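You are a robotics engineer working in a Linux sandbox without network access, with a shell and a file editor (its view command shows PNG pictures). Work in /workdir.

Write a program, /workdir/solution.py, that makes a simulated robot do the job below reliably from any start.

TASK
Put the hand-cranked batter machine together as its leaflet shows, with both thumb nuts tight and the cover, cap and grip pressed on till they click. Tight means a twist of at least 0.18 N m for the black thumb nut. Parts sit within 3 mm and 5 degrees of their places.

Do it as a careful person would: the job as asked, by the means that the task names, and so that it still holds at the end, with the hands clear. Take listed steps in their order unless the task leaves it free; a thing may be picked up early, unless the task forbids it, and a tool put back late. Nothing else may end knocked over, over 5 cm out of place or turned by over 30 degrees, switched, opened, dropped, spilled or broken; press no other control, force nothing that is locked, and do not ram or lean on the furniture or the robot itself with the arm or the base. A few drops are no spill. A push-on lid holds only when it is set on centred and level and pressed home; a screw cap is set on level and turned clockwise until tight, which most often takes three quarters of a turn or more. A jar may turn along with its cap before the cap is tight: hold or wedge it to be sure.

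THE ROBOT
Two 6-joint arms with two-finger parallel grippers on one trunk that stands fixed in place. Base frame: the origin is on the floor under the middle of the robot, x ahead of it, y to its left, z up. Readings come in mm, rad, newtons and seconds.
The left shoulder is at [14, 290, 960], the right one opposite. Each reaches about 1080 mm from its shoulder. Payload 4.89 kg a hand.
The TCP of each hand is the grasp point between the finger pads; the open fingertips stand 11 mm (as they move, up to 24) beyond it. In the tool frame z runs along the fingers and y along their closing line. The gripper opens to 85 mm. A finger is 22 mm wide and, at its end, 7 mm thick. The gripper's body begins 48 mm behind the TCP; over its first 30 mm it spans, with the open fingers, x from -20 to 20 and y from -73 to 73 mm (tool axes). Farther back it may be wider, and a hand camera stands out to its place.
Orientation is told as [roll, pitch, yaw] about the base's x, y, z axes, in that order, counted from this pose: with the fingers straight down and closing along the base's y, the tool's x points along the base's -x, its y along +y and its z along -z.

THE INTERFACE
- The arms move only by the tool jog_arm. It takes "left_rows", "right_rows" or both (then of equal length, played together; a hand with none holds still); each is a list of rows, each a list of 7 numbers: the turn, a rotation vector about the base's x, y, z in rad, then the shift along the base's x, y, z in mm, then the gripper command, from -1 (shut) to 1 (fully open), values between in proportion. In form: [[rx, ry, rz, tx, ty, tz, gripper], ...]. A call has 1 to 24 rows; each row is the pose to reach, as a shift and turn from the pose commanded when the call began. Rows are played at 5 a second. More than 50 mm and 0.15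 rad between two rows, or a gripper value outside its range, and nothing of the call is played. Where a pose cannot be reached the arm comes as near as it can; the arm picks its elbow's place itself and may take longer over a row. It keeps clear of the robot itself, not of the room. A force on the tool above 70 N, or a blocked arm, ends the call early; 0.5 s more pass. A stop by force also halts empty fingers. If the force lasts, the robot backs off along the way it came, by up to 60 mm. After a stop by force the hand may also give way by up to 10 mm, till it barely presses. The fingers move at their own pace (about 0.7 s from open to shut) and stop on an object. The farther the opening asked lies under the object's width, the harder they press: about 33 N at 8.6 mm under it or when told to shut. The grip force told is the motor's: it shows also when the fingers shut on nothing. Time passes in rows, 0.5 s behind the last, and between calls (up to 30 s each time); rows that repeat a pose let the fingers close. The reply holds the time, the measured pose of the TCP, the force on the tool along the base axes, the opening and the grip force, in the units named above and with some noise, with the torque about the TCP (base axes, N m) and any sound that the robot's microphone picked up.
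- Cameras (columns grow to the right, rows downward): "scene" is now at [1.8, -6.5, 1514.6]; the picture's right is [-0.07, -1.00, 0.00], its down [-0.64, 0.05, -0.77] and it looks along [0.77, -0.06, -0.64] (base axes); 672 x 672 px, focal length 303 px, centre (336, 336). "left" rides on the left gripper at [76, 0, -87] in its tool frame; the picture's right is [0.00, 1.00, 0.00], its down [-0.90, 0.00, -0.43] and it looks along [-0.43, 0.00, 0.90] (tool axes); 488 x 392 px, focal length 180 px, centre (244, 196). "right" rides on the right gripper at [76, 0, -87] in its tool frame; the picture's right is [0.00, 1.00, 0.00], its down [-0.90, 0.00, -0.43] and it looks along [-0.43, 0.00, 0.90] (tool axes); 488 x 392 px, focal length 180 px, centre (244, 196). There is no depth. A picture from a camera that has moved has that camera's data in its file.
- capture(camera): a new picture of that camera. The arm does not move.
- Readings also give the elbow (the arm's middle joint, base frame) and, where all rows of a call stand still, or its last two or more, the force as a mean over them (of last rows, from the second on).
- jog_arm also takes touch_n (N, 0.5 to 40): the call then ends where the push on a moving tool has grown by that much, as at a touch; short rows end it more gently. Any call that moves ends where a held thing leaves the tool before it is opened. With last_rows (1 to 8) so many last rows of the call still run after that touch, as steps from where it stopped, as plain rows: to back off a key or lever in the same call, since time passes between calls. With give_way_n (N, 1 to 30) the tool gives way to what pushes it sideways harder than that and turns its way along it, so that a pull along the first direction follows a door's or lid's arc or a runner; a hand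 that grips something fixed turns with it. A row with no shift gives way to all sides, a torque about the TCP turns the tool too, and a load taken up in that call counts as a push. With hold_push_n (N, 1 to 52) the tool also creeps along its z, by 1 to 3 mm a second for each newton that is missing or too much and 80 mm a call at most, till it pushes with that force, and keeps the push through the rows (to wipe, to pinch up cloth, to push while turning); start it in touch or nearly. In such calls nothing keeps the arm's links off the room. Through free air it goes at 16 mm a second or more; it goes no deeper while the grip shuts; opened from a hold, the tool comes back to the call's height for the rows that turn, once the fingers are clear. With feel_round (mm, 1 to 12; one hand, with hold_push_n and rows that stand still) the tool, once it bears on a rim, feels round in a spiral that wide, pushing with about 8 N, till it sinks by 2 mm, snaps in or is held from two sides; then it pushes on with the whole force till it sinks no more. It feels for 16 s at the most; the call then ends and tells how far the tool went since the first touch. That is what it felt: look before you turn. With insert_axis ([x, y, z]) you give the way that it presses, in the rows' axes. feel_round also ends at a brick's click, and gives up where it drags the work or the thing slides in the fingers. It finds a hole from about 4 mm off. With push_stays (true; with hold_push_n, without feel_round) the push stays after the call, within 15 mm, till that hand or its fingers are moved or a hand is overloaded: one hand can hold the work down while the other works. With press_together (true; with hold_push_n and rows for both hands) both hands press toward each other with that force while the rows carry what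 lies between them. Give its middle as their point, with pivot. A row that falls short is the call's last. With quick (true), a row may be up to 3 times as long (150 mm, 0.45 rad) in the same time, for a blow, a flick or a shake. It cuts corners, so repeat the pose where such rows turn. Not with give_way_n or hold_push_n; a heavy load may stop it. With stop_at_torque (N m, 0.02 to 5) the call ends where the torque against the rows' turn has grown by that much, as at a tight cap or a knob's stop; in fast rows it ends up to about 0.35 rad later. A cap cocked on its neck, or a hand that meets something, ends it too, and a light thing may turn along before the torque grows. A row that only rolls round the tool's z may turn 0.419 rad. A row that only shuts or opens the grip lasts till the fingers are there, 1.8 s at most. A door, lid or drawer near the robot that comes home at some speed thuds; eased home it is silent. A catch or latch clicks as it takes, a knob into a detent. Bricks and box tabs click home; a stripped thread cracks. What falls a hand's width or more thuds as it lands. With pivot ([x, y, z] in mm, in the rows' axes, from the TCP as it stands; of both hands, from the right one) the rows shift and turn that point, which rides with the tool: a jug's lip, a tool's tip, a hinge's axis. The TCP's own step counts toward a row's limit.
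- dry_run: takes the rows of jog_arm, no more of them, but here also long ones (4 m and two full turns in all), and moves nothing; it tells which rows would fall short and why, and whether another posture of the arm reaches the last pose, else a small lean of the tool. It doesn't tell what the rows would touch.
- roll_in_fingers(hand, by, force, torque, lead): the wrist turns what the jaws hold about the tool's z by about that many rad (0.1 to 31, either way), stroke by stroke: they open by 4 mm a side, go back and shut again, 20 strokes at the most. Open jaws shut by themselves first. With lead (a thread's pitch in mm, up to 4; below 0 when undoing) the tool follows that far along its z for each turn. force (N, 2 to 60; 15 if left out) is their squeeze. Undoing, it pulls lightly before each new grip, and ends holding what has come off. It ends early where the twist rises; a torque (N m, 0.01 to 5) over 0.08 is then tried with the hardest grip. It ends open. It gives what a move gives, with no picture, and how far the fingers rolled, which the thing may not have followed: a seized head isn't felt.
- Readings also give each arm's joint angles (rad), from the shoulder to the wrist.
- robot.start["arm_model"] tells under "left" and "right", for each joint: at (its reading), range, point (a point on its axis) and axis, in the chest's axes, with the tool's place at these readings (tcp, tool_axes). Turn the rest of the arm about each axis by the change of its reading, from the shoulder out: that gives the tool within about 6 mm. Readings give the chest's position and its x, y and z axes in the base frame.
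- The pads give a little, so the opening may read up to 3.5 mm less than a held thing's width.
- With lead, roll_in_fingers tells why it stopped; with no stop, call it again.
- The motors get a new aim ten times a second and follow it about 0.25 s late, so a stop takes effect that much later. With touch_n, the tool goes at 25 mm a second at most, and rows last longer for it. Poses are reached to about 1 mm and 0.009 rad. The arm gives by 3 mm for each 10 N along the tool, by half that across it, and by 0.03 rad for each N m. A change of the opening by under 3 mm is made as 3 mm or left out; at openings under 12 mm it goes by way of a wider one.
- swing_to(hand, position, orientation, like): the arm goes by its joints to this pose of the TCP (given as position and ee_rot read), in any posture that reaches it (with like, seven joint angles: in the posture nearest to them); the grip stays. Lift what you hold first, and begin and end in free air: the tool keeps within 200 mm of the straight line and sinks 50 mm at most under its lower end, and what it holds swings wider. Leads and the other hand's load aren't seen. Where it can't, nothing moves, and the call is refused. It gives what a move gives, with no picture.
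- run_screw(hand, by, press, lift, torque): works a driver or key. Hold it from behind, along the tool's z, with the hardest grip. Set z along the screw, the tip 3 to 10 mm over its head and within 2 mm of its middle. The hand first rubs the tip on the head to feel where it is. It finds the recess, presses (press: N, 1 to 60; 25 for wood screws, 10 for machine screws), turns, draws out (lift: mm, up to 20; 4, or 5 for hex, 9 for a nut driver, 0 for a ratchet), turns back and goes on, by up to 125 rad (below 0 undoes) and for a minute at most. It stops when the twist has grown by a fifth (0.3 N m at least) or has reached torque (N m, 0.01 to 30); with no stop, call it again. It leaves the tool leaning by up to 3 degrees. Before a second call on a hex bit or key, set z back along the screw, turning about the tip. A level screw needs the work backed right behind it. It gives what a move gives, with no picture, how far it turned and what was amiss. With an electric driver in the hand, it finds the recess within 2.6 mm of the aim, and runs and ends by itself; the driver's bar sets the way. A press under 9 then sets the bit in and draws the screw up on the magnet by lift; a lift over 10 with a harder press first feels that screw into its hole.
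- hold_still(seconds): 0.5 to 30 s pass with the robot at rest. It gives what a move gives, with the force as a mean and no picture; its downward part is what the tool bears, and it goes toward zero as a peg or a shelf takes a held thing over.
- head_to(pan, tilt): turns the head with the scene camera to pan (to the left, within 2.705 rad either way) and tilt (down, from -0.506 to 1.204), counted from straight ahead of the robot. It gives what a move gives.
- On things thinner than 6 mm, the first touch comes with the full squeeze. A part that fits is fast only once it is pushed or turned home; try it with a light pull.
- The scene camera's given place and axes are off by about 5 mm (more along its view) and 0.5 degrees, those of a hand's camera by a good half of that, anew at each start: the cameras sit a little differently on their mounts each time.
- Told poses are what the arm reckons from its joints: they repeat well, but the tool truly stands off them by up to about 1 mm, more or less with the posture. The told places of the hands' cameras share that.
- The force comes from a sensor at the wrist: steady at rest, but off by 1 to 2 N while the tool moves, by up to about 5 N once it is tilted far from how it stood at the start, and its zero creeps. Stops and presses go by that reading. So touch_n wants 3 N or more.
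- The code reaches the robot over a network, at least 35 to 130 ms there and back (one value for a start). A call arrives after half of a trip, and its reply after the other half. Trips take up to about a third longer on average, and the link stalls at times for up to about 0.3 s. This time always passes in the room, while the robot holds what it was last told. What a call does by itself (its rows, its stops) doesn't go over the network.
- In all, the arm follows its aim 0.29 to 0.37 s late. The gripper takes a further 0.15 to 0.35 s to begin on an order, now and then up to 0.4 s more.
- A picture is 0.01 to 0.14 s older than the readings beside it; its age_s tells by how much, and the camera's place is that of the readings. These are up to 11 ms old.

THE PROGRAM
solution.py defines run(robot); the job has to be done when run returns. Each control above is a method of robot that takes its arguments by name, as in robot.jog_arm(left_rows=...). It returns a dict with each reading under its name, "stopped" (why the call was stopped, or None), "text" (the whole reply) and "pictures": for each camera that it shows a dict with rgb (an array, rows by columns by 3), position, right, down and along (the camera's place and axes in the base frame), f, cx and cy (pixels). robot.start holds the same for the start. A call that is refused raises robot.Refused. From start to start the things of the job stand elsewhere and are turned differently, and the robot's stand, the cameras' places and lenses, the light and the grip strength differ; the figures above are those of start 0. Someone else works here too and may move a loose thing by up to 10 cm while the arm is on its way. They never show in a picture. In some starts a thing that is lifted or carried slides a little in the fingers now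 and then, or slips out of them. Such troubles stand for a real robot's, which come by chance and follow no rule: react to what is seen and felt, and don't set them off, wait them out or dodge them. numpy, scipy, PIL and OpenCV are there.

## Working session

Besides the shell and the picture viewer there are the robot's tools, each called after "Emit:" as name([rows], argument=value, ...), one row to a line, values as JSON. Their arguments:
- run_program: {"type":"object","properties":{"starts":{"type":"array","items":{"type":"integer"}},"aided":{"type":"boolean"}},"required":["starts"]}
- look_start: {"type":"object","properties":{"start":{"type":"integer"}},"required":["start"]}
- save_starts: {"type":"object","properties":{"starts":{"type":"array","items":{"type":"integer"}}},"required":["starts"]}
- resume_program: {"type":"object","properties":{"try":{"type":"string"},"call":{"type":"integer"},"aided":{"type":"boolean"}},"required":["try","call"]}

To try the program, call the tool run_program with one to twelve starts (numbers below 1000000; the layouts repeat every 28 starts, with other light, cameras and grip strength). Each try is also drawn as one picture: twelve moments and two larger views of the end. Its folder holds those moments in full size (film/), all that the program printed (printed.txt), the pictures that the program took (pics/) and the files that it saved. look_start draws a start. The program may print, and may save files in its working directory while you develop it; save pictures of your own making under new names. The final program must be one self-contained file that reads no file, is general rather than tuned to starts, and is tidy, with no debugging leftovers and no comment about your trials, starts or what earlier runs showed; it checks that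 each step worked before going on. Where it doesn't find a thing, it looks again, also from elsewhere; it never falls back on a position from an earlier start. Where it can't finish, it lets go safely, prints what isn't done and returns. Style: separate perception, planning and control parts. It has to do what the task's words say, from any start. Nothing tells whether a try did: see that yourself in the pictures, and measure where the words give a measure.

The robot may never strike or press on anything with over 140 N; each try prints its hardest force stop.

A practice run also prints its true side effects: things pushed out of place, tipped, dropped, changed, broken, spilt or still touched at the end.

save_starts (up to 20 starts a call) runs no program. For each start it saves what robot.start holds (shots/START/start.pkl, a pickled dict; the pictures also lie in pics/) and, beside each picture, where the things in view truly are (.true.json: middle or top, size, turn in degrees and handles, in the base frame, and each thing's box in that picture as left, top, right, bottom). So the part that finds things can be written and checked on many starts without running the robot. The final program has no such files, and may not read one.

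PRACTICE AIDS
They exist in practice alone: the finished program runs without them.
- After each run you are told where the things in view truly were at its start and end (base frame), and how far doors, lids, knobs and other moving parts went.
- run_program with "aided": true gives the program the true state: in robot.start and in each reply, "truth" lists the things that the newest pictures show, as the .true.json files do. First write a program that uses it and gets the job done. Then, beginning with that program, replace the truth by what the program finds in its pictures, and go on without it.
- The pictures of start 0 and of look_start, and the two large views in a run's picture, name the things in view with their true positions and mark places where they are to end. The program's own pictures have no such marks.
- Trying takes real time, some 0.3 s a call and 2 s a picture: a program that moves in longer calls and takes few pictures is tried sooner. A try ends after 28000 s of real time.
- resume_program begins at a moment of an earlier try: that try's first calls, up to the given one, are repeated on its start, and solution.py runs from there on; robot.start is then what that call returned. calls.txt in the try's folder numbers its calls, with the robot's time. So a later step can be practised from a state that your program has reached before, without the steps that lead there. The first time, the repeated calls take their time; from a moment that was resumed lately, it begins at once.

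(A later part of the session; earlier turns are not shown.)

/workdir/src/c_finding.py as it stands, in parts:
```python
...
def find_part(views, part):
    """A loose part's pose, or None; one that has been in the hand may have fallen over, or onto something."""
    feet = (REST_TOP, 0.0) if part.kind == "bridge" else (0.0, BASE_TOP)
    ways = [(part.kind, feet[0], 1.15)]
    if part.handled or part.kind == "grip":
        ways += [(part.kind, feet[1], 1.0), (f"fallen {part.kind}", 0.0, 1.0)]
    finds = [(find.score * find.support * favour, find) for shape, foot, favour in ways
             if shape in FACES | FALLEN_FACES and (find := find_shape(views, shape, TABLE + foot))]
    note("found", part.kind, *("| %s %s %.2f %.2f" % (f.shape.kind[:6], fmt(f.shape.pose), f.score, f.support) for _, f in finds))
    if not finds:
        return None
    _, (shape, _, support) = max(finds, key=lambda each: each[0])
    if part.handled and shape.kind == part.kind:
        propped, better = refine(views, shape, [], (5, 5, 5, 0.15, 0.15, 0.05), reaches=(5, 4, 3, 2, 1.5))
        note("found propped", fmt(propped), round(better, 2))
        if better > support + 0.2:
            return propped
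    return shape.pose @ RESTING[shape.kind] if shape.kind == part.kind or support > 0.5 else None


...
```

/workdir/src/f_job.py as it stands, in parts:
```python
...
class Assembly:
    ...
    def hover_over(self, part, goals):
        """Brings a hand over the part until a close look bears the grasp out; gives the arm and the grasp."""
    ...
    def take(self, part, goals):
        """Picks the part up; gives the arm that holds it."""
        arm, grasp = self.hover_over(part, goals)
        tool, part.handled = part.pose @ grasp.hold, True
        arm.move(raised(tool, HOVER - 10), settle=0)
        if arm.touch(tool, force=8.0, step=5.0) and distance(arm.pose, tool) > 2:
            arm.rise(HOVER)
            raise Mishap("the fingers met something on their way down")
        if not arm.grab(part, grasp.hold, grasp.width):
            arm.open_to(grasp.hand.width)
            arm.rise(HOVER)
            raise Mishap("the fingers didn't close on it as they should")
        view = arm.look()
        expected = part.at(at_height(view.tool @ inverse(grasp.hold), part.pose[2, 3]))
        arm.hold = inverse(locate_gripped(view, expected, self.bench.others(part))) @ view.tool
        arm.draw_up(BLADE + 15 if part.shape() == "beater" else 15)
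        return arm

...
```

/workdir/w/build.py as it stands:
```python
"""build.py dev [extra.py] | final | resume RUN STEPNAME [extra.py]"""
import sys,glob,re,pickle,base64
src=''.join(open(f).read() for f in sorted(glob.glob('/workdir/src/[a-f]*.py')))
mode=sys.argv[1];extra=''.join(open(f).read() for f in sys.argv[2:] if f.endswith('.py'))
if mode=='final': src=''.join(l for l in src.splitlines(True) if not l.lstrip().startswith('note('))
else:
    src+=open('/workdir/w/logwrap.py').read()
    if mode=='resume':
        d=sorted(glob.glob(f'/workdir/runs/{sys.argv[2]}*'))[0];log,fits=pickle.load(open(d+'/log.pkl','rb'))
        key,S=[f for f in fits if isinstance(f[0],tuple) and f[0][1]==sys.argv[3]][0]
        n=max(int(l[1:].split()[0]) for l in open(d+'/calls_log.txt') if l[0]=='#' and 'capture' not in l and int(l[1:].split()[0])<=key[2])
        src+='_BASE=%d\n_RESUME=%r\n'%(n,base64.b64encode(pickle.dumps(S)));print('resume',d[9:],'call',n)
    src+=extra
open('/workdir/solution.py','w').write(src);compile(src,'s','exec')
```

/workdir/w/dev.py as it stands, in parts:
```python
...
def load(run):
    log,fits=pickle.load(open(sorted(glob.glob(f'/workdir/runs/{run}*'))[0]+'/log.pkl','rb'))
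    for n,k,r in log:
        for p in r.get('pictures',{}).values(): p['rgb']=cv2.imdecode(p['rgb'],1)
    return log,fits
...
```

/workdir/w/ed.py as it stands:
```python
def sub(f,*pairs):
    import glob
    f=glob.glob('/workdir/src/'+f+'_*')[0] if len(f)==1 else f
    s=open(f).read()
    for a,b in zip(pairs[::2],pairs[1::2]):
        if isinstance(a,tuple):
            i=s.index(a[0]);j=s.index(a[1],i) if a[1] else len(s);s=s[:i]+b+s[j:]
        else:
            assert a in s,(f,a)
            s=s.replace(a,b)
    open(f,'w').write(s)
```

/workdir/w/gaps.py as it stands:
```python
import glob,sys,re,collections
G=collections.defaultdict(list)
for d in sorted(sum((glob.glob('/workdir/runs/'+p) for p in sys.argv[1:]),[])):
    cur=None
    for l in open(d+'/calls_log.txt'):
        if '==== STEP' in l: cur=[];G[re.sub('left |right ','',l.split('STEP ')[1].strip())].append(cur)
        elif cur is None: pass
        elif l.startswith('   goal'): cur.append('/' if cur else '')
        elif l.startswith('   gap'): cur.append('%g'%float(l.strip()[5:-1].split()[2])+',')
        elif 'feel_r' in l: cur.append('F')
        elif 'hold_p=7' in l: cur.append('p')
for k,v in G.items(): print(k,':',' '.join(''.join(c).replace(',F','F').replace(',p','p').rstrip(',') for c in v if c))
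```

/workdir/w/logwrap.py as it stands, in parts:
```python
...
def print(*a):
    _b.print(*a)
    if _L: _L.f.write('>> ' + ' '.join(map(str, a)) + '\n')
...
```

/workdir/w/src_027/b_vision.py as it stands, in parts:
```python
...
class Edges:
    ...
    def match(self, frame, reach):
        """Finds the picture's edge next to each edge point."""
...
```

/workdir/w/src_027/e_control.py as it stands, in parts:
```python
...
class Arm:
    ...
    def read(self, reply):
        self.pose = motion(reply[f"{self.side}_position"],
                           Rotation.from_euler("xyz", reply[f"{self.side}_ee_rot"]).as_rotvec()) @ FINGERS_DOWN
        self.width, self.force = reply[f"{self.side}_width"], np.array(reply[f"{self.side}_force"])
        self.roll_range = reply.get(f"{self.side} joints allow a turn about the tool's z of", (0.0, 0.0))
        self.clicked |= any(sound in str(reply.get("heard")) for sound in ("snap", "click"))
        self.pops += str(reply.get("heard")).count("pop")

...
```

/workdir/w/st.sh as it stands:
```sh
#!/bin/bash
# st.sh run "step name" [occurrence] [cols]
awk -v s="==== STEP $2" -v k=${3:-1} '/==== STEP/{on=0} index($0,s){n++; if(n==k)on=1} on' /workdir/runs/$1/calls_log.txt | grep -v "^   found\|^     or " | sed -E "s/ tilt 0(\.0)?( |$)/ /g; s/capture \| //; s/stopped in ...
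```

Emit:
resume_program(try="runs/027_start123", call=62, aided=true)

```text
start 123: the program ran to its end; ended at 228 s after 31 calls; force stops 0; side effects: none; picture: runs/028_start123/film.png
truly, at the start (base frame, mm): batter machine stand middle [782.0, -22.0, 813.0], turned -89.0 degrees; enamel batter bowl middle [699.0, 274.0, 786.0], turned -77.0 degrees; gear bridge middle [926.0, 110.0, 762.0], turned -82.0 degrees; paddle beater middle [922.0, -321.0, 809.0], turned -62.0 degrees; small gear middle [634.0, -210.0, 746.0], turned -87.0 degrees; paddle beater middle [960.0, -392.0, 809.0], turned -62.0 degrees; small gear middle [742.0, -185.0, 746.0], turned -84.0 degrees; large gear middle [654.0, -319.0, 764.0], turned -120.0 degrees; crank arm middle [659.0, 68.0, 755.0], turned -111.0 degrees; black thumb nut middle [652.0, -9.0, 748.0], turned -121.0 degrees; black thumb nut middle [667.0, -69.0, 748.0], turned -97.0 degrees; gear cover middle [760.0, -334.0, 754.0], turned -85.0 degrees; wooden crank grip middle [684.0, -215.0, 758.0], turned -114.0 degrees
truly, at the end (base frame, mm): batter machine stand middle [782.0, -22.0, 813.0], turned -89.0 degrees; enamel batter bowl middle [782.0, -23.0, 802.0], turned -123.0 degrees; gear bridge middle [782.0, -23.0, 874.0], turned -89.0 degrees; paddle beater middle [922.0, -321.0, 809.0], turned -62.0 degrees; small gear middle [634.0, -210.0, 746.0], turned -87.0 degrees; paddle beater middle [960.0, -392.0, 809.0], turned -62.0 degrees; small gear middle [742.0, -185.0, 746.0], turned -84.0 degrees; large gear middle [654.0, -319.0, 764.0], turned -120.0 degrees; crank arm middle [659.0, 68.0, 755.0], turned -111.0 degrees; black thumb nut middle [652.0, -9.0, 748.0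], turned -121.0 degrees; black thumb nut middle [667.0, -69.0, 748.0], turned -97.0 degrees; gear cover middle [760.0, -334.0, 754.0], turned -85.0 degrees; wooden crank grip middle [684.0, -215.0, 758.0], turned -114.0 degrees
The batter machine is together.
```

```bash
cd /workdir && python - <<'E'
exec(open('w/ed.py').read())
sub('f','''        arm, grasp = self.hover_over(part, goals)
        tool, part.handled = part.pose @ grasp.hold, True
''','''        part.handled = True
        arm, grasp = self.hover_over(part, goals)
        tool = part.pose @ grasp.hold
''')
sub('c','one that has been in the hand may have','one that a hand has gone for may have')
E
python w/gaps.py '028*'; python w/build.py dev
```

```text
bridge : -0.1,-0.1
```

Emit:
run_program(starts=[128,129,130,131,132,133,137,138,140,141,143,151])

```text
start 128: the program ran to its end; ended at 718 s after 343 calls; force stops 0; side effects: none; picture: runs/029_start128/film.png
truly, at the start (base frame, mm): batter machine stand middle [758.0, -9.0, 813.0], turned -85.0 degrees; enamel batter bowl middle [705.0, 244.0, 786.0], turned -79.0 degrees; gear bridge middle [912.0, 182.0, 762.0], turned -100.0 degrees; paddle beater middle [885.0, -338.0, 809.0], turned -95.0 degrees; small gear middle [628.0, -210.0, 746.0], turned -66.0 degrees; paddle beater middle [878.0, -419.0, 809.0], turned -95.0 degrees; small gear middle [691.0, -169.0, 746.0], turned -91.0 degrees; large gear middle [685.0, -324.0, 764.0], turned -69.0 degrees; crank arm middle [612.0, 77.0, 755.0], turned -100.0 degrees; black thumb nut middle [649.0, -9.0, 748.0], turned -97.0 degrees; black thumb nut middle [746.0, -185.0, 748.0], turned -56.0 degrees; gear cover middle [778.0, -344.0, 754.0], turned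 -90.0 degrees; red hub cap middle [887.0, -173.0, 747.0], turned -98.0 degrees; wooden crank grip middle [732.0, -239.0, 758.0], turned -74.0 degrees; beater holder middle [881.0, -378.0, 792.0], turned -95.0 degrees; samovar urn middle [786.0, -695.0, 796.0], turned -90.0 degrees
truly, at the end (base frame, mm): batter machine stand middle [758.0, -9.0, 813.0], turned -85.0 degrees; enamel batter bowl middle [759.0, -9.0, 802.0], turned -103.0 degrees; gear bridge middle [758.0, -9.0, 874.0], turned -84.0 degrees; paddle beater middle [754.0, 31.0, 839.0], turned -85.0 degrees; small gear middle [763.0, -49.0, 883.0], turned -84.0 degrees; paddle beater middle [763.0, -49.0, 839.0], turned -84.0 degrees; small gear middle [754.0, 31.0, 883.0], turned 95.0 degrees; large gear middle [758.0, -9.0, 899.0], turned -84.0 degrees; crank arm middle [761.0, -35.0, 918.0], turned -83.0 degrees; black thumb nut middle [748.0, 95.0, 882.0], turned -136.0 degrees; black thumb nut middle [767.0, -112.0, 882.0], turned -79.0 degrees; gear cover middle [758.0, -9.0, 888.0], turned -85.0 degrees; red hub cap middle [758.0, -9.0, 922.0], turned -77.0 degrees; wooden crank grip middle [764.0, -64.0, 930.0], turned -83.0 degrees; beater holder middle [881.0, -378.0, 792.0], turned -95.0 degrees
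The batter machine is together.

start 129: the program ran to its end; ended at 886 s after 408 calls; force stops 0; side effects: none; picture: runs/029_start129/film.png
truly, at the start (base frame, mm): batter machine stand middle [744.0, -46.0, 813.0], turned -88.0 degrees; enamel batter bowl middle [717.0, 241.0, 786.0], turned -97.0 degrees; gear bridge middle [898.0, 267.0, 762.0], turned -71.0 degrees; paddle beater middle [892.0, -345.0, 809.0], turned -55.0 degrees; small gear middle [631.0, -194.0, 746.0], turned -97.0 degrees; paddle beater middle [938.0, -411.0, 809.0], turned -55.0 degrees; small gear middle [861.0, -194.0, 746.0], turned -84.0 degrees; large gear middle [665.0, -309.0, 764.0], turned -104.0 degrees; crank arm middle [617.0, 77.0, 755.0], turned -92.0 degrees; black thumb nut middle [636.0, -5.0, 748.0], turned -93.0 degrees; black thumb nut middle [631.0, -55.0, 748.0], turned -79.0 degrees; gear cover middle [770.0, -336.0, 754.0], turned -100.0 degrees; red hub cap middle [858.0, -137.0, 747.0], turned -121.0 degrees; wooden crank grip middle [621.0, -122.0, 758.0], turned -79.0 degrees; beater holder middle [915.0, -378.0, 792.0], turned -55.0 degrees; drying rest middle [898.0, 267.0, 746.0], turned -71.0 degrees
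truly, at the end (base frame, mm): batter machine stand middle [744.0, -46.0, 813.0], turned -88.0 degrees; enamel batter bowl middle [743.0, -46.0, 802.0], turned -129.0 degrees; gear bridge middle [744.0, -46.0, 874.0], turned -88.0 degrees; paddle beater middle [742.0, -5.0, 839.0], turned -88.0 degrees; small gear middle [742.0, -5.0, 883.0], turned 92.0 degrees; paddle beater middle [746.0, -87.0, 839.0], turned -87.0 degrees; small gear middle [746.0, -87.0, 883.0], turned -88.0 degrees; large gear middle [744.0, -47.0, 899.0], turned -88.0 degrees; crank arm middle [744.0, -73.0, 918.0], turned -88.0 degrees; black thumb nut middle [741.0, 58.0, 882.0], turned -68.0 degrees; black thumb nut middle [748.0, -149.0, 882.0], turned -64.0 degrees; gear cover middle [744.0, -46.0, 888.0], turned -85.0 degrees; red hub cap middle [743.0, -47.0, 922.0], turned 151.0 degrees; wooden crank grip middle [745.0, -102.0, 930.0], turned -61.0 degrees
left thumb nut: it doesn't go in
The batter machine is together.

start 130: the program ran to its end; ended at 718 s after 341 calls; force stops 0; side effects: none; picture: runs/029_start130/film.png
truly, at the start (base frame, mm): batter machine stand middle [760.0, -31.0, 813.0], turned -93.0 degrees; enamel batter bowl middle [722.0, 261.0, 786.0], turned -80.0 degrees; gear bridge middle [882.0, 241.0, 762.0], turned -84.0 degrees; paddle beater middle [946.0, -297.0, 809.0], turned -96.0 degrees; small gear middle [640.0, -201.0, 746.0], turned -75.0 degrees; paddle beater middle [938.0, -377.0, 809.0], turned -96.0 degrees; small gear middle [704.0, -189.0, 746.0], turned -87.0 degrees; large gear middle [655.0, -299.0, 764.0], turned -79.0 degrees; crank arm middle [638.0, 93.0, 755.0], turned -91.0 degrees; black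 thumb nut middle [639.0, 3.0, 748.0], turned -97.0 degrees; black thumb nut middle [625.0, -64.0, 748.0], turned -112.0 degrees; gear cover middle [781.0, -315.0, 754.0], turned -121.0 degrees; red hub cap middle [907.0, -109.0, 747.0], turned -69.0 degrees; wooden crank grip middle [647.0, -145.0, 758.0], turned -108.0 degrees; beater holder middle [942.0, -337.0, 792.0], turned -96.0 degrees; samovar urn middle [786.0, -695.0, 796.0], turned -90.0 degrees
truly, at the end (base frame, mm): batter machine stand middle [760.0, -31.0, 813.0], turned -93.0 degrees; enamel batter bowl middle [760.0, -32.0, 802.0], turned -127.0 degrees; gear bridge middle [760.0, -32.0, 874.0], turned -93.0 degrees; paddle beater middle [763.0, 9.0, 839.0], turned -93.0 degrees; small gear middle [757.0, -72.0, 883.0], turned -93.0 degrees; paddle beater middle [758.0, -72.0, 839.0], turned -93.0 degrees; small gear middle [762.0, 10.0, 883.0], turned 87.0 degrees; large gear middle [760.0, -32.0, 899.0], turned -94.0 degrees; crank arm middle [759.0, -59.0, 918.0], turned -94.0 degrees; black thumb nut middle [766.0, 73.0, 882.0], turned -82.0 degrees; black thumb nut middle [755.0, -135.0, 882.0], turned -85.0 degrees; gear cover middle [760.0, -32.0, 888.0], turned -93.0 degrees; red hub cap middle [760.0, -33.0, 922.0], turned -134.0 degrees; wooden crank grip middle [757.0, -88.0, 930.0], turned -112.0 degrees
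The batter machine is together.

start 131: the program ran to its end; ended at 737 s after 347 calls; force stops 0; side effects: none; picture: runs/029_start131/film.png
truly, at the start (base frame, mm): batter machine stand middle [769.0, -47.0, 813.0], turned -88.0 degrees; enamel batter bowl middle [688.0, 264.0, 786.0], turned -90.0 degrees; gear bridge middle [896.0, 234.0, 762.0], turned -97.0 degrees; paddle beater middle [886.0, -288.0, 809.0], turned -84.0 degrees; small gear middle [621.0, -197.0, 746.0], turned -112.0 degrees; paddle beater middle [894.0, -368.0, 809.0], turned -84.0 degrees; small gear middle [713.0, -222.0, 746.0], turned -93.0 degrees; large gear middle [638.0, -282.0, 764.0], turned -82.0 degrees; crank arm middle [659.0, 81.0, 755.0], turned -85.0 degrees; black thumb nut middle [627.0, -6.0, 748.0], turned -85.0 degrees; black thumb nut middle [625.0, -77.0, 748.0], turned -84.0 degrees; gear cover middle [733.0, -332.0, 754.0], turned -96.0 degrees; red hub cap middle [919.0, -192.0, 747.0], turned -61.0 degrees; wooden crank grip middle [662.0, -137.0, 758.0], turned -69.0 degrees
truly, at the end (base frame, mm): batter machine stand middle [769.0, -47.0, 813.0], turned -88.0 degrees; enamel batter bowl middle [769.0, -48.0, 802.0], turned -155.0 degrees; gear bridge middle [769.0, -48.0, 874.0], turned -88.0 degrees; paddle beater middle [767.0, -7.0, 839.0], turned -88.0 degrees; small gear middle [770.0, -88.0, 883.0], turned -88.0 degrees; paddle beater middle [770.0, -88.0, 839.0], turned -86.0 degrees; small gear middle [767.0, -7.0, 883.0], turned 92.0 degrees; large gear middle [769.0, -48.0, 899.0], turned -88.0 degrees; crank arm middle [769.0, -74.0, 918.0], turned -88.0 degrees; black thumb nut middle [766.0, 57.0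, 882.0], turned -51.0 degrees; black thumb nut middle [773.0, -151.0, 882.0], turned -51.0 degrees; gear cover middle [769.0, -48.0, 888.0], turned -88.0 degrees; red hub cap middle [769.0, -48.0, 922.0], turned -75.0 degrees; wooden crank grip middle [770.0, -103.0, 930.0], turned -82.0 degrees; beater holder middle [890.0, -328.0, 792.0], turned -84.0 degrees
The batter machine is together.

start 132: the program ran to its end; ended at 726 s after 343 calls; force stops 0; side effects: none; picture: runs/029_start132/film.png
truly, at the start (base frame, mm): batter machine stand middle [772.0, -39.0, 813.0], turned -101.0 degrees; enamel batter bowl middle [706.0, 267.0, 786.0], turned -85.0 degrees; gear bridge middle [912.0, 278.0, 762.0], turned -83.0 degrees; paddle beater middle [892.0, -321.0, 809.0], turned -77.0 degrees; small gear middle [613.0, -175.0, 746.0], turned -86.0 degrees; paddle beater middle [911.0, -400.0, 809.0], turned -77.0 degrees; small gear middle [730.0, -219.0, 746.0], turned -90.0 degrees; large gear middle [682.0, -287.0, 764.0], turned -98.0 degrees; crank arm middle [621.0, 89.0, 755.0], turned -80.0 degrees; black thumb nut middle [636.0, 15.0, 748.0], turned -99.0 degrees; black thumb nut middle [625.0, -78.0, 748.0], turned -80.0 degrees; gear cover middle [769.0, -345.0, 754.0], turned -89.0 degrees; red hub cap middle [919.0, -80.0, 747.0], turned -91.0 degrees; wooden crank grip middle [627.0, -128.0, 758.0], turned -89.0 degrees; beater holder middle [901.0, -360.0, 792.0], turned -77.0 degrees
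truly, at the end (base frame, mm): batter machine stand middle [772.0, -39.0, 813.0], turned -101.0 degrees; enamel batter bowl middle [771.0, -39.0, 802.0], turned -138.0 degrees; gear bridge middle [772.0, -39.0, 874.0], turned -101.0 degrees; paddle beater middle [780.0, 0.0, 839.0], turned -101.0 degrees; small gear middle [765.0, -79.0, 883.0], turned -101.0 degrees; paddle beater middle [765.0, -79.0, 839.0], turned -101.0 degrees; small gear middle [780.0, 0.0, 883.0], turned 79.0 degrees; large gear middle [772.0, -40.0, 899.0], turned -101.0 degrees; crank arm middle [767.0, -66.0, 918.0], turned -102.0 degrees; black thumb nut middle [792.0, 63.0, 882.0], turned -61.0 degrees; black thumb nut middle [752.0, -141.0, 882.0], turned -126.0 degrees; gear cover middle [772.0, -39.0, 888.0], turned -101.0 degrees; red hub cap middle [772.0, -40.0, 922.0], turned -163.0 degrees; wooden crank grip middle [761.0, -94.0, 930.0], turned -85.0 degrees
The batter machine is together.

start 133: the program ran to its end; ended at 833 s after 390 calls; force stops 0; side effects: none; picture: runs/029_start133/film.png
truly, at the start (base frame, mm): batter machine stand middle [758.0, -26.0, 813.0], turned -86.0 degrees; enamel batter bowl middle [694.0, 258.0, 786.0], turned -85.0 degrees; gear bridge middle [866.0, 255.0, 762.0], turned -91.0 degrees; paddle beater middle [895.0, -250.0, 809.0], turned -74.0 degrees; small gear middle [668.0, -199.0, 746.0], turned -67.0 degrees; paddle beater middle [917.0, -328.0, 809.0], turned -74.0 degrees; small gear middle [731.0, -218.0, 746.0], turned -73.0 degrees; large gear middle [679.0, -290.0, 764.0], turned -91.0 degrees; crank arm middle [625.0, 116.0, 755.0], turned -74.0 degrees; black thumb nut middle [625.0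, -8.0, 748.0], turned -87.0 degrees; black thumb nut middle [624.0, -64.0, 748.0], turned -89.0 degrees; gear cover middle [791.0, -335.0, 754.0], turned -92.0 degrees; red hub cap middle [778.0, -235.0, 747.0], turned -81.0 degrees; wooden crank grip middle [618.0, -108.0, 758.0], turned -82.0 degrees; beater holder middle [906.0, -289.0, 792.0], turned -74.0 degrees; samovar urn middle [786.0, -695.0, 796.0], turned -90.0 degrees
truly, at the end (base frame, mm): batter machine stand middle [758.0, -26.0, 813.0], turned -86.0 degrees; enamel batter bowl middle [757.0, -26.0, 802.0], turned -125.0 degrees; gear bridge middle [758.0, -26.0, 874.0], turned -86.0 degrees; paddle beater middle [755.0, 15.0, 839.0], turned -86.0 degrees; small gear middle [755.0, 15.0, 883.0], turned 95.0 degrees; paddle beater middle [761.0, -67.0, 839.0], turned -86.0 degrees; small gear middle [761.0, -67.0, 883.0], turned -86.0 degrees; large gear middle [758.0, -27.0, 899.0], turned -86.0 degrees; crank arm middle [759.0, -53.0, 918.0], turned -86.0 degrees; black thumb nut middle [750.0, 78.0, 882.0], turned -67.0 degrees; black thumb nut middle [766.0, -129.0, 882.0], turned -144.0 degrees; gear cover middle [758.0, -26.0, 888.0], turned -86.0 degrees; red hub cap middle [758.0, -27.0, 922.0], turned -101.0 degrees; wooden crank grip middle [761.0, -82.0, 930.0], turned -82.0 degrees
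large gear: it slipped out of the fingers
cap: it slipped out of the fingers
The batter machine is together.

start 137: the program ran to its end; ended at 730 s after 347 calls; force stops 0; side effects: none; picture: runs/029_start137/film.png
truly, at the start (base frame, mm): batter machine stand middle [750.0, -15.0, 813.0], turned -94.0 degrees; enamel batter bowl middle [720.0, 243.0, 786.0], turned -113.0 degrees; gear bridge middle [897.0, 223.0, 762.0], turned -92.0 degrees; paddle beater middle [959.0, -353.0, 809.0], turned -103.0 degrees; small gear middle [643.0, -222.0, 746.0], turned -68.0 degrees; paddle beater middle [941.0, -432.0, 809.0], turned -103.0 degrees; small gear middle [749.0, -220.0, 746.0], turned -103.0 degrees; large gear middle [662.0, -309.0, 764.0], turned -83.0 degrees; crank arm middle [606.0, 78.0, 755.0], turned -90.0 degrees; black thumb nut middle [627.0, -3.0, 748.0], turned -100.0 degrees; black thumb nut middle [645.0, -83.0, 748.0], turned -88.0 degrees; gear cover middle [756.0, -349.0, 754.0], turned -88.0 degrees; red hub cap middle [876.0, -215.0, 747.0], turned -56.0 degrees; wooden crank grip middle [631.0, -133.0, 758.0], turned -99.0 degrees; drying rest middle [897.0, 223.0, 746.0], turned -92.0 degrees
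truly, at the end (base frame, mm): batter machine stand middle [750.0, -15.0, 813.0], turned -94.0 degrees; enamel batter bowl middle [749.0, -16.0, 802.0], turned -135.0 degrees; gear bridge middle [750.0, -15.0, 874.0], turned -94.0 degrees; paddle beater middle [752.0, 26.0, 839.0], turned -95.0 degrees; small gear middle [747.0, -55.0, 883.0], turned -95.0 degrees; paddle beater middle [747.0, -55.0, 839.0], turned -95.0 degrees; small gear middle [752.0, 26.0, 883.0], turned 85.0 degrees; large gear middle [750.0, -16.0, 899.0], turned -94.0 degrees; crank arm middle [747.0, -42.0, 918.0], turned -94.0 degrees; black thumb nut middle [758.0, 88.0, 882.0], turned -109.0 degrees; black thumb nut middle [742.0, -119.0, 882.0], turned -122.0 degrees; gear cover middle [750.0, -15.0, 888.0], turned -94.0 degrees; red hub cap middle [750.0, -16.0, 922.0], turned -111.0 degrees; wooden crank grip middle [745.0, -71.0, 930.0], turned -88.0 degrees
The batter machine is together.

start 138: the program ran to its end; ended at 768 s after 359 calls; force stops 0; side effects: none; picture: runs/029_start138/film.png
truly, at the start (base frame, mm): batter machine stand middle [785.0, -40.0, 813.0], turned -87.0 degrees; enamel batter bowl middle [714.0, 263.0, 786.0], turned -105.0 degrees; gear bridge middle [928.0, 237.0, 762.0], turned -95.0 degrees; paddle beater middle [886.0, -351.0, 809.0], turned -62.0 degrees; small gear middle [657.0, -257.0, 746.0], turned -123.0 degrees; paddle beater middle [924.0, -422.0, 809.0], turned -62.0 degrees; small gear middle [722.0, -203.0, 746.0], turned -82.0 degrees; large gear middle [647.0, -339.0, 764.0], turned -111.0 degrees; crank arm middle [644.0, 80.0, 755.0], turned -123.0 degrees; black thumb nut middle [641.0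, 2.0, 748.0], turned -76.0 degrees; black thumb nut middle [681.0, -47.0, 748.0], turned -96.0 degrees; gear cover middle [761.0, -354.0, 754.0], turned -114.0 degrees; red hub cap middle [794.0, -256.0, 747.0], turned -90.0 degrees; wooden crank grip middle [647.0, -129.0, 758.0], turned -103.0 degrees; beater holder middle [905.0, -386.0, 792.0], turned -62.0 degrees
truly, at the end (base frame, mm): batter machine stand middle [785.0, -40.0, 813.0], turned -87.0 degrees; enamel batter bowl middle [785.0, -41.0, 802.0], turned -160.0 degrees; gear bridge middle [786.0, -40.0, 874.0], turned -87.0 degrees; paddle beater middle [784.0, 0.0, 839.0], turned -87.0 degrees; small gear middle [789.0, -82.0, 883.0], turned -87.0 degrees; paddle beater middle [788.0, -81.0, 839.0], turned -87.0 degrees; small gear middle [785.0, 1.0, 883.0], turned 93.0 degrees; large gear middle [786.0, -41.0, 899.0], turned -87.0 degrees; crank arm middle [787.0, -67.0, 918.0], turned -87.0 degrees; black thumb nut middle [790.0, -144.0, 882.0], turned 0.0 degrees; black thumb nut middle [780.0, 64.0, 882.0], turned -114.0 degrees; gear cover middle [786.0, -40.0, 888.0], turned -87.0 degrees; red hub cap middle [786.0, -41.0, 922.0], turned -86.0 degrees; wooden crank grip middle [789.0, -96.0, 930.0], turned -115.0 degrees
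cap: it isn't where it was
The batter machine is together.

start 140: the program ran to its end; ended at 742 s after 342 calls; force stops 0; side effects: none; picture: runs/029_start140/film.png
truly, at the start (base frame, mm): batter machine stand middle [790.0, -27.0, 813.0], turned -84.0 degrees; enamel batter bowl middle [708.0, 271.0, 786.0], turned -113.0 degrees; gear bridge middle [933.0, 213.0, 762.0], turned -92.0 degrees; paddle beater middle [917.0, -322.0, 809.0], turned -112.0 degrees; small gear middle [679.0, -235.0, 746.0], turned -64.0 degrees; paddle beater middle [887.0, -397.0, 809.0], turned -112.0 degrees; small gear middle [853.0, -212.0, 746.0], turned -83.0 degrees; large gear middle [645.0, -322.0, 764.0], turned -113.0 degrees; crank arm middle [658.0, 107.0, 755.0], turned -77.0 degrees; black thumb nut middle [649.0, 5.0, 748.0], turned -107.0 degrees; black thumb nut middle [670.0, -82.0, 748.0], turned -91.0 degrees; gear cover middle [758.0, -367.0, 754.0], turned -90.0 degrees; wooden crank grip middle [658.0, -161.0, 758.0], turned -108.0 degrees; beater holder middle [902.0, -360.0, 792.0], turned -112.0 degrees; drying rest middle [933.0, 213.0, 746.0], turned -92.0 degrees
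truly, at the end (base frame, mm): batter machine stand middle [790.0, -27.0, 813.0], turned -84.0 degrees; enamel batter bowl middle [790.0, -28.0, 802.0], turned -168.0 degrees; gear bridge middle [790.0, -26.0, 874.0], turned -84.0 degrees; paddle beater middle [786.0, 14.0, 839.0], turned -84.0 degrees; small gear middle [796.0, -67.0, 883.0], turned -83.0 degrees; paddle beater middle [795.0, -67.0, 839.0], turned -83.0 degrees; small gear middle [786.0, 14.0, 883.0], turned 96.0 degrees; large gear middle [790.0, -27.0, 899.0], turned -84.0 degrees; crank arm middle [794.0, -53.0, 918.0], turned -84.0 degrees; black thumb nut middle [779.0, 77.0, 882.0], turned -85.0 degrees; black thumb nut middle [801.0, -130.0, 882.0], turned -82.0 degrees; gear cover middle [790.0, -26.0, 888.0], turned -84.0 degrees; red hub cap middle [790.0, -27.0, 922.0], turned -175.0 degrees; wooden crank grip middle [797.0, -82.0, 930.0], turned -102.0 degrees
The batter machine is together.

start 141: the program ran to its end; ended at 776 s after 361 calls; force stops 0; side effects: none; picture: runs/029_start141/film.png
truly, at the start (base frame, mm): batter machine stand middle [790.0, -32.0, 813.0], turned -110.0 degrees; enamel batter bowl middle [738.0, 290.0, 786.0], turned -77.0 degrees; gear bridge middle [908.0, 252.0, 762.0], turned -88.0 degrees; paddle beater middle [936.0, -300.0, 809.0], turned -112.0 degrees; small gear middle [624.0, -194.0, 746.0], turned -70.0 degrees; paddle beater middle [906.0, -375.0, 809.0], turned -112.0 degrees; small gear middle [688.0, -209.0, 746.0], turned -89.0 degrees; large gear middle [667.0, -301.0, 764.0], turned -107.0 degrees; crank arm middle [639.0, 118.0, 755.0], turned -88.0 degrees; black thumb nut middle [649.0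, 20.0, 748.0], turned -91.0 degrees; black thumb nut middle [650.0, -47.0, 748.0], turned -107.0 degrees; gear cover middle [798.0, -376.0, 754.0], turned -93.0 degrees; wooden crank grip middle [646.0, -124.0, 758.0], turned -82.0 degrees; beater holder middle [921.0, -338.0, 792.0], turned -112.0 degrees
truly, at the end (base frame, mm): batter machine stand middle [790.0, -32.0, 813.0], turned -110.0 degrees; enamel batter bowl middle [789.0, -32.0, 802.0], turned -143.0 degrees; gear bridge middle [790.0, -32.0, 874.0], turned -110.0 degrees; paddle beater middle [804.0, 7.0, 839.0], turned -110.0 degrees; small gear middle [775.0, -71.0, 883.0], turned -109.0 degrees; paddle beater middle [776.0, -71.0, 839.0], turned -109.0 degrees; small gear middle [804.0, 7.0, 883.0], turned 70.0 degrees; large gear middle [789.0, -32.0, 899.0], turned -110.0 degrees; crank arm middle [780.0, -57.0, 918.0], turned -111.0 degrees; black thumb nut middle [825.0, 66.0, 882.0], turned -65.0 degrees; black thumb nut middle [755.0, -130.0, 882.0], turned -156.0 degrees; gear cover middle [790.0, -32.0, 888.0], turned -110.0 degrees; red hub cap middle [789.0, -32.0, 922.0], turned -76.0 degrees; wooden crank grip middle [769.0, -84.0, 930.0], turned -72.0 degrees
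bridge: it slipped out of the fingers
The batter machine is together.

start 143: the program ran to its end; ended at 796 s after 353 calls; force stops 0; side effects: none; picture: runs/029_start143/film.png
truly, at the start (base frame, mm): batter machine stand middle [756.0, -25.0, 813.0], turned -90.0 degrees; enamel batter bowl middle [687.0, 260.0, 786.0], turned -100.0 degrees; gear bridge middle [890.0, 253.0, 762.0], turned -72.0 degrees; paddle beater middle [998.0, -322.0, 809.0], turned -90.0 degrees; small gear middle [652.0, -190.0, 746.0], turned -75.0 degrees; paddle beater middle [998.0, -403.0, 809.0], turned -90.0 degrees; small gear middle [744.0, -205.0, 746.0], turned -75.0 degrees; large gear middle [680.0, -329.0, 764.0], turned -114.0 degrees; crank arm middle [642.0, 109.0, 755.0], turned -68.0 degrees; black thumb nut middle [653.0, 19.0, 748.0], turned -101.0 degrees; black thumb nut middle [626.0, -71.0, 748.0], turned -86.0 degrees; gear cover middle [895.0, -255.0, 754.0], turned -81.0 degrees; red hub cap middle [885.0, -142.0, 747.0], turned -73.0 degrees; wooden crank grip middle [633.0, -130.0, 758.0], turned -82.0 degrees; drying rest middle [890.0, 253.0, 746.0], turned -72.0 degrees
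truly, at the end (base frame, mm): batter machine stand middle [755.0, -25.0, 813.0], turned -90.0 degrees; enamel batter bowl middle [755.0, -26.0, 802.0], turned -147.0 degrees; gear bridge middle [755.0, -25.0, 874.0], turned -91.0 degrees; paddle beater middle [756.0, 15.0, 839.0], turned -90.0 degrees; small gear middle [755.0, -66.0, 883.0], turned -90.0 degrees; paddle beater middle [755.0, -66.0, 839.0], turned -90.0 degrees; small gear middle [756.0, 15.0, 883.0], turned 90.0 degrees; large gear middle [755.0, -26.0, 899.0], turned -91.0 degrees; crank arm middle [754.0, -52.0, 918.0], turned -91.0 degrees; black thumb nut middle [756.0, 79.0, 882.0], turned -114.0 degrees; black thumb nut middle [755.0, -129.0, 882.0], turned -143.0 degrees; gear cover middle [755.0, -25.0, 888.0], turned -91.0 degrees; red hub cap middle [755.0, -26.0, 922.0], turned 14.0 degrees; wooden crank grip middle [753.0, -81.0, 930.0], turned -67.0 degrees
The batter machine is together.

start 151: the program ran to its end; ended at 756 s after 342 calls; force stops 0; side effects: none; picture: runs/029_start151/film.png
truly, at the start (base frame, mm): batter machine stand middle [782.0, -22.0, 813.0], turned -89.0 degrees; enamel batter bowl middle [699.0, 274.0, 786.0], turned -77.0 degrees; gear bridge middle [926.0, 110.0, 762.0], turned -82.0 degrees; paddle beater middle [922.0, -321.0, 809.0], turned -62.0 degrees; small gear middle [634.0, -210.0, 746.0], turned -87.0 degrees; paddle beater middle [960.0, -392.0, 809.0], turned -62.0 degrees; small gear middle [742.0, -185.0, 746.0], turned -84.0 degrees; large gear middle [654.0, -319.0, 764.0], turned -120.0 degrees; crank arm middle [659.0, 68.0, 755.0], turned -111.0 degrees; black thumb nut middle [652.0, -9.0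, 748.0], turned -121.0 degrees; black thumb nut middle [667.0, -69.0, 748.0], turned -97.0 degrees; gear cover middle [760.0, -334.0, 754.0], turned -85.0 degrees; red hub cap middle [913.0, -122.0, 747.0], turned -110.0 degrees; wooden crank grip middle [684.0, -215.0, 758.0], turned -114.0 degrees
truly, at the end (base frame, mm): batter machine stand middle [782.0, -22.0, 813.0], turned -89.0 degrees; enamel batter bowl middle [782.0, -23.0, 802.0], turned -123.0 degrees; gear bridge middle [782.0, -23.0, 874.0], turned -90.0 degrees; paddle beater middle [783.0, 18.0, 839.0], turned -90.0 degrees; small gear middle [783.0, -64.0, 883.0], turned -90.0 degrees; paddle beater middle [783.0, -63.0, 839.0], turned -90.0 degrees; small gear middle [783.0, 18.0, 883.0], turned 90.0 degrees; large gear middle [782.0, -23.0, 899.0], turned -90.0 degrees; crank arm middle [782.0, -50.0, 918.0], turned -90.0 degrees; black thumb nut middle [781.0, 82.0, 882.0], turned -105.0 degrees; black thumb nut middle [783.0, -126.0, 882.0], turned -111.0 degrees; gear cover middle [782.0, -23.0, 888.0], turned -89.0 degrees; red hub cap middle [782.0, -24.0, 922.0], turned -170.0 degrees; wooden crank grip middle [782.0, -79.0, 930.0], turned -115.0 degrees
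The batter machine is together.
```

```bash
cd /workdir && cp -r src w/src_029 && python w/gaps.py '029*'; bash w/st.sh 029_start129 cover 1 150 | grep -v "^#[0-9]* [lr][0-9]* p\|capture";  bash w/st.sh 029_start129 "left thumb nut" 1 130 | grep -v "^#[0-9]* [lr][0-9]* p\|capture"
```

```text
bowl : 0.6,0.6 0.5,0.5 0.4,0.4 0.3,0.3 0.1,0.1 -0,-0 -0,-0 -0.1,-0.1 0.2,0.2 0.1,0.1 6.8F6.2,/0.1,0.1 -0.1,-0.1
bridge : 21.9F-0.4 3.4F-0.9 0,0 -1,-1 -1.3,-1.3 0,0 -0.1,-0.1 21.7F-0.2 21F-1.5 -1.1,-1.1 0.1,0.1 -1.1,-1.1
thumb nut : -0.2 4.3F0.1 0.4,/0.2,/0.5 4F-0.8 0.3 0.1 0.5 0.3 0.5 2.9F-0.6 3.6F-0.5 0.1 0.3 3.8F-0 0.4 3.6F0.1 4.7F0.3 0.3 3.1F0.5 2.8F-0.3 0.2 -0.3 3.7F0.1 0.2 3.5F0.3
beater : -0.1,-0.1 0.1,0.1 0.2,0.2 4.9F4.7,/0.3,0.3 0.2,0.2 0.1,0.1 -0.3,-0.3 3.4F1.1 0,0 0.2,0.2 0.5,0.5 0.2,0.2 0.1,0.1 0.8p0.8 0.3,0.3 0,0 0.5,0.5 0.3,0.3 0.5,0.5 -0,-0 7.8F0.7 7.4F0.7 0.3,0.3 0.4,0.4
small gear : 0.1,0.1 0.2,0.2 -0.3,-0.3 0,0 0.2,0.2 0,0 1.3p1.3,1.3 0,0 0.2,0.2 0.1,0.1 0.1,0.1 0.5,0.5 0.2,0.2 0.2,0.2 -0.1,-0.1 0.2,0.2 0.1,0.1 0.2,0.2 0,0 19.5F1.3 0.1,0.1 0.2,0.2 -0.4,-0.4 -0.2,-0.2
large gear : 0.2,0.2 0.3,0.3 0.1,0.1 0.5,0.5 0.3,0.3 0.6p0.6,0.6 0.3,0.3 0.4,0.4 0.4,0.4 0.2,0.2 -0.1,-0.1 -0.1,-0.1
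cover : 0.6p0.6 0.5 -0.8 -1.1 -1.2 -1 -0.9 -1.3 0.5 0.5 0.6 -0.2
crank : 1.1p1.2,1.2 0.8p1,1 0.9p0.9 1.2p1.2 1.2p1.3,1.3 1.3p1.3,1.3 1.3p1.3 1p1.2,1.2 1.1p1.1,1.1 0.8p0.7,0.7 1.1p1.1,1.1 -0.5,-0.5
cap : -0.6 -0.1 -0.1 0.2 0.1 0.1 0 0.1 -0 -0.2 0 -0.4
grip : 0.3 0.3 0.3 0.1 0.1 0.2 0.5 -0 0.5 0.3 -0 -0.1
 ==== STEP cover
 plan cover ('right', 85.0) 770.5 -335.6 771.3 yaw 56.2 room 20 cost 2.3 set 743.6 -46.3 905.3 yaw 68.0 
 sight cover 770.1 -335.6 740.0 yaw -99.9 q 0.83 moved 0.4
#311 r7 touch_=8.0 p 770.4,-336,771.1 r 0.979 F -0.9,-0.3,0.1 Tz0.01 w85.2 
 gripped cover 769.8 -335.4 740.0 yaw -99.9 q 0.72 nominal 769.9 -335.3 740.0 yaw -99.9 
#314 r3 touch_=12.0 p 770,-335.5,786.1 r 0.979 F -0.7,-1.1,-1 Tz0.01 w68.8 
 carried cover 760.6 -3.9 949.8 yaw -87.6 tilt 0.7 -> 761.2 -3.5 948.9 yaw -87.4 tilt 0.7 n 381 from 185 to 186
 sight bridge 743.6 -46.6 864.0 yaw -87.9 q 0.87 moved 0.3
 goal 743.6 -46.6 874.0 yaw -87.9 tool 743.7 -46.5 904.9 yaw 68.1 
#319 r22 touch_=5.0 p 744,-46.5,906.7 r 1.192 F -1,-0.6,1.1 Tz0.03 w68.8 {'touch'}
 gap [ 0.3 -0. 0.5]
#325 r7 touch_=4.0 p 743.8,-46.7,926 r 1.192 F -0.5,-0.8,1.5 Tz0.02 w36.0 {'touch'}
 press from 0.6
#326 r4 hold_p=15 p 744.2,-46.4,925.6 r 1.192 F -1.9,-1.6,15.7 Tz0.02 w36.3 
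#328 r4 hold_p=25 p 743.3,-46.4,924.1 r 1.192 F -1.2,0.6,22.2 Tz0.01 w36.9 {'heard': 'snap'}
 seated cover 743.6 -46.0 874.0 yaw -85.4 q 0.55 off 0.6 2.6
 ==== STEP left thumb nut
 plan nut ('left', 51.5) 632.7 -3.5 769.2 yaw -45.0 tilt 10.0 room 6 cost 11.3 set 737.0 58.4 903.2 yaw -12.9 tilt 10.0
 sight nut 634.3 -4.0 740.0 yaw -45.0 q 0.89 moved 1.0
 bore 0.97
#54 l8 touch_=8.0 p 632.6,-3.2,769.6 r -0.003,-0.173,-0.789 F -0.2,-0.3,0.4 Tz0.02 w52.1 
 gripped nut 633.4 -4.5 740.0 yaw -44.6 tilt 0.6 q 0.91 nominal 633.3 -3.8 740.0 yaw -44.6 tilt 0.6
#57 l3 touch_=12.0 p 632.2,-3.2,784 r -0.003,-0.173,-0.78 F 0.2,0,-0.4 Tz0 w27.3 
 carried nut 738.0 58.3 909.3 yaw -27.7 -> 738.5 58.1 910.3 yaw -27.8 tilt 0.2 n 95 from 87 to 92
 sight bridge 742.7 -44.1 864.0 yaw -87.8 q 0.69 moved 2.0
 goal 738.7 59.9 874.0 yaw -27.8 tool 736.6 61.5 902.8 yaw -27.8 tilt 10.0
#62 l12 touch_=5.0 p 736.8,61.2,910.7 r -0.003,-0.176,-0.485 F -0.4,0.1,0.6 Tz0.01 w27.3 {'touch'}
 gap [ 0.2 -0.4 0.4]
#63 l11 hold_p=5.0 p 739.1,62.3,910.7 r 0.004,-0.176,-1.583 F 0.8,-0.7,5.1 Tz0.01 w27.3 
#65 l5 touch_=5.0 p 739.2,62.3,917 r 0.001,-0.174,-1.582 F 0.6,-0.4,-0.1 Tz-0.02 w27.3 
#66 l3 touch_=12.0 p 739.1,62.3,929.1 r 0,-0.174,-1.582 F 0.3,-0.1,0.1 Tz-0.01 w27.3 
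 carried nut 738.0 60.2 913.3 yaw -27.9 -> 738.4 60.0 914.4 yaw -28.0 n 94 from 86 to 91
 sight bridge 743.0 -44.2 864.0 yaw -87.7 q 0.73 moved 0.4
 goal 738.9 59.7 874.0 yaw -27.7 tool 736.8 61.4 902.8 yaw -27.7 tilt 10.0
#71 l13 touch_=5.0 p 736.7,61.1,910.5 r -0.005,-0.171,-0.487 F 0.1,-0.4,0.3 Tz0.01 w27.3 {'touch'}
 gap [-0.3 -0.3 0.2]
#72 l11 hold_p=5.0 p 739.6,62.6,910.6 r 0.005,-0.18,-1.585 F 1,-0.3,5.4 Tz-0.01 w27.3 
#74 l5 touch_=5.0 p 739.8,62.4,917 r 0.002,-0.178,-1.583 F 0.3,0.1,0 Tz-0.01 w27.3 
#75 l3 touch_=12.0 p 739.8,62.1,929.9 r -0.005,-0.169,-1.581 F 0.3,-0.2,-0.2 Tz-0.01 w27.3 
 carried nut 737.6 59.9 913.3 yaw -27.9 tilt 0.1 -> 738.1 59.7 914.4 yaw -28.0 tilt 0.3 n 95 from 87 to 92
 sight bridge 742.6 -44.0 864.0 yaw -87.7 q 0.73 moved 0.4
 goal 738.5 59.9 874.0 yaw -27.7 tool 736.4 61.5 902.8 yaw -27.7 tilt 10.0
#80 l12 touch_=5.0 p 736.7,61.1,910.8 r -0.004,-0.175,-0.487 F 0,0.3,0.9 Tz0.02 w27.3 {'touch'}
 gap [ 0.2 -0.5 0.5]
#81 l11 hold_p=5.0 p 739.4,62.4,910.7 r 0,-0.174,-1.583 F 0.2,-0.3,4.8 Tz-0.01 w27.3 
#83 l5 touch_=5.0 p 739.5,62.4,916.7 r 0,-0.174,-1.581 F 0.3,-1,-0.2 Tz-0.02 w27.3 
#84 l3 touch_=12.0 p 739.4,62.3,929.9 r 0,-0.173,-1.581 F 0.4,0,-0.1 Tz-0.02 w27.3 
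>> left thumb nut: it doesn't go in
```

```bash
cd /workdir && bash w/st.sh 029_start129 "left thumb nut" 2 150 | grep -v "^#[0-9]* [lr][0-9]* p\|capture" | head -22; grep "seated bridge\|sight bridge" runs/029_start129/calls_log.txt | cut -c1-80 | sed -n 2,12p
```

```text
 ==== STEP left thumb nut
#86 l9 touch_=5.0 p 632.7,-1.8,765.4 r -0.005,-0.171,-0.789 F 0.2,-0.5,0.6 Tz0.01 w27.3 {'touch'}
 machine 0.83 742.9 -46.3 864.0 yaw -87.8 
 plan nut ('left', 51.5) 630.3 -1.1 769.2 yaw -45.0 tilt 10.0 room 9 cost 7.4 set 736.9 58.0 903.2 yaw -12.8 tilt 10.0
 sight nut 632.2 -1.0 740.0 yaw -45.0 q 0.91 moved 1.6
 bore 0.89
#106 l8 touch_=8.0 p 631.1,0.3,769.1 r 0,-0.173,-0.782 F 0.2,0.1,0.4 Tz0.01 w52.1 
 gripped nut 632.1 -0.8 740.0 yaw -45.2 tilt 0.6 q 0.92 nominal 632.0 -0.1 740.0 yaw -45.2 tilt 0.6
#109 l3 touch_=12.0 p 631.1,0.5,784.1 r 0,-0.173,-0.791 F 0.2,0,-0.5 Tz-0.02 w26.7 
 carried nut 738.3 57.9 909.3 yaw -12.8 tilt 0.6 -> 738.4 57.8 908.4 yaw -12.6 tilt 0.6 n 92 from 89 to 89
 sight bridge 742.4 -44.4 864.0 yaw -87.8 q 0.79 moved 2.0
 goal 738.4 59.6 874.0 yaw -12.8 tool 735.9 60.5 902.5 yaw -12.8 tilt 10.0
#114 l12 touch_=5.0 p 735.7,60.1,913.9 r 0,-0.178,-0.224 F -0.6,0,0.4 Tz0.01 w26.7 {'touch'}
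 gap [-0.1 -0.4 4. ]
#115 l4 hold_p=8.0 feel_r=4.0 p 738.4,59.3,909.1 r -0.002,-0.176,-0.225 F -0.6,0.5,1.5 Tz0 w26.7 {'it sank and bears again, or is held from two sides;
 gap [ 2.5 -1.3 -0.8]
#116 l11 hold_p=5.0 p 740.2,61,908.9 r -0.003,-0.176,-1.325 F -3.6,0.9,4.8 Tz0.03 w26.7 
#118 l4 touch_=5.0 p 740.1,61,908.9 r -0.003,-0.176,-1.327 F -0.4,0.3,-0.6 Tz0.02 w26.7 {'touch'}
#123 l14 stop_a=0.1 p 741,58.8,907.8 r -3.072 F 0.4,0.7,0.5 Tz0.05 w27.9 
#127 l14 stop_a=0.1 p 741,58.7,906.3 r -3.072 F -0.1,0.9,0 Tz0.04 w27.3 
#131 l14 stop_a=0.1 p 740.8,58.5,905.3 r -3.074 F 0,0,-0.1 Tz0.04 w27.6 
#135 l14 stop_a=0.1 p 740.6,58.7,903.9 r -3.073 F -0.2,0.3,-0.3 Tz0.03 w27.9 
   seated bridge 744.1 -44.7 864.0 yaw -87.9 tilt 0.0 q 0.76 off 1.9 0.4
   sight bridge 742.7 -44.1 864.0 yaw -87.8 tilt 0.0 q 0.69 moved 2.0
   sight bridge 743.0 -44.2 864.0 yaw -87.7 tilt 0.0 q 0.73 moved 0.4
   sight bridge 742.6 -44.0 864.0 yaw -87.7 tilt 0.0 q 0.73 moved 0.4
   sight bridge 742.4 -44.4 864.0 yaw -87.8 tilt 0.0 q 0.79 moved 2.0
   sight bridge 743.3 -46.7 864.0 yaw -87.9 tilt 0.0 q 0.86 moved 2.6
   sight bridge 743.7 -45.8 864.0 yaw -88.0 tilt 0.0 q 0.73 moved 1.0
   sight bridge 743.3 -46.4 864.0 yaw -87.9 tilt 0.0 q 0.79 moved 0.7
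   sight bridge 743.4 -46.6 864.0 yaw -87.9 tilt 0.0 q 0.82 moved 0.2
   sight bridge 744.2 -46.1 864.0 yaw -87.9 tilt 0.0 q 0.73 moved 0.9
   sight bridge 743.3 -46.9 864.0 yaw -87.8 tilt 0.0 q 0.77 moved 1.2
```

```bash
cd /workdir && python - <<'E'
import glob,re,collections,numpy as np
D=collections.defaultdict(list);T=[];R=[]
for f in glob.glob('runs/02[2579]_*/calls_log.txt'):
    for l in open(f):
        m=re.match(r'   seated (\D+) \d.* q (\S+) off (\S+) (\S+)',l)
        if m: D[m[1]].append([float(x) for x in m.groups()[1:]])
        if 'torque=0.3' in l: T.append(l)
        if 'run down' in l: R.append(float(l.split()[-1]))
for k,v in D.items():
    v=np.array(v);print(k,len(v),'q',np.sort(v[:,0])[:3],'d',np.sort(v[:,1])[-3:],'a',np.sort(v[:,2])[-3:])
print(len(T),sum('torque asked' in l for l in T),min(R),max(R));print(T[0][:400])
E
python - <<'E'
import pickle,re,glob
out=[]
for f in sorted(glob.glob('/workdir/runs/029_*/log.pkl')):
    log,_=pickle.load(open(f,'rb'))
    for n,k,r in log:
        if n=='roll_in_fingers': out.append(r['stopped']);last=r
print(len(out),set(out));print([l for l in last['text'].split('\n') if 'roll' in l or 'twist' in l])
E
```

```text
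bowl 46 q [0.39 0.45 0.46] d [1.4 1.5 1.7] a [0. 0. 0.]
bridge 44 q [0.62 0.67 0.67] d [1.1 1.4 1.9] a [0.7 0.7 0.8]
nut 83 q [0.44 0.46 0.47] d [3.9 4.  4.1] a [0. 0. 0.]
beater 80 q [0.64 0.65 0.69] d [1.5 1.6 1.9] a [0. 0. 0.]
small gear 79 q [0.43 0.54 0.58] d [1.3 1.5 3. ] a [0.9 1.  1.4]
large gear 38 q [0.53 0.57 0.57] d [0.9 0.9 1.2] a [0.5 0.7 0.8]
cover 38 q [0.48 0.53 0.54] d [1.  1.  1.9] a [0.8 1.  2.6]
crank 37 q [0.39 0.39 0.4 ] d [1.5 1.9 3.2] a [1.7 2.1 2.3]
cap 36 q [0.86 0.92 0.93] d [1.  1.  2.6] a [0. 0. 0.]
grip 36 q [0.67 0.72 0.74] d [1.7 2.9 3.2] a [0. 0. 0.]
83 83 5.8 7.9
#90 234s l n1 by=25.0 lead=1.25 torque=0.3 p 780.8,81.8,902.7 r 0.005,-0.002,-0.002 F -0.4,0.7,-0.2 T -0.09,-0.06,-0.01 w41.4 {'stopped': 'the twist at the wrist rose to the torque asked for', 'fingers rolled': 3.683, 'strokes': 4}

24 {'the twist at the wrist rose to the torque asked for'}
['fingers rolled: 3.683', 'stopped: the twist at the wrist rose to the torque asked for']
```

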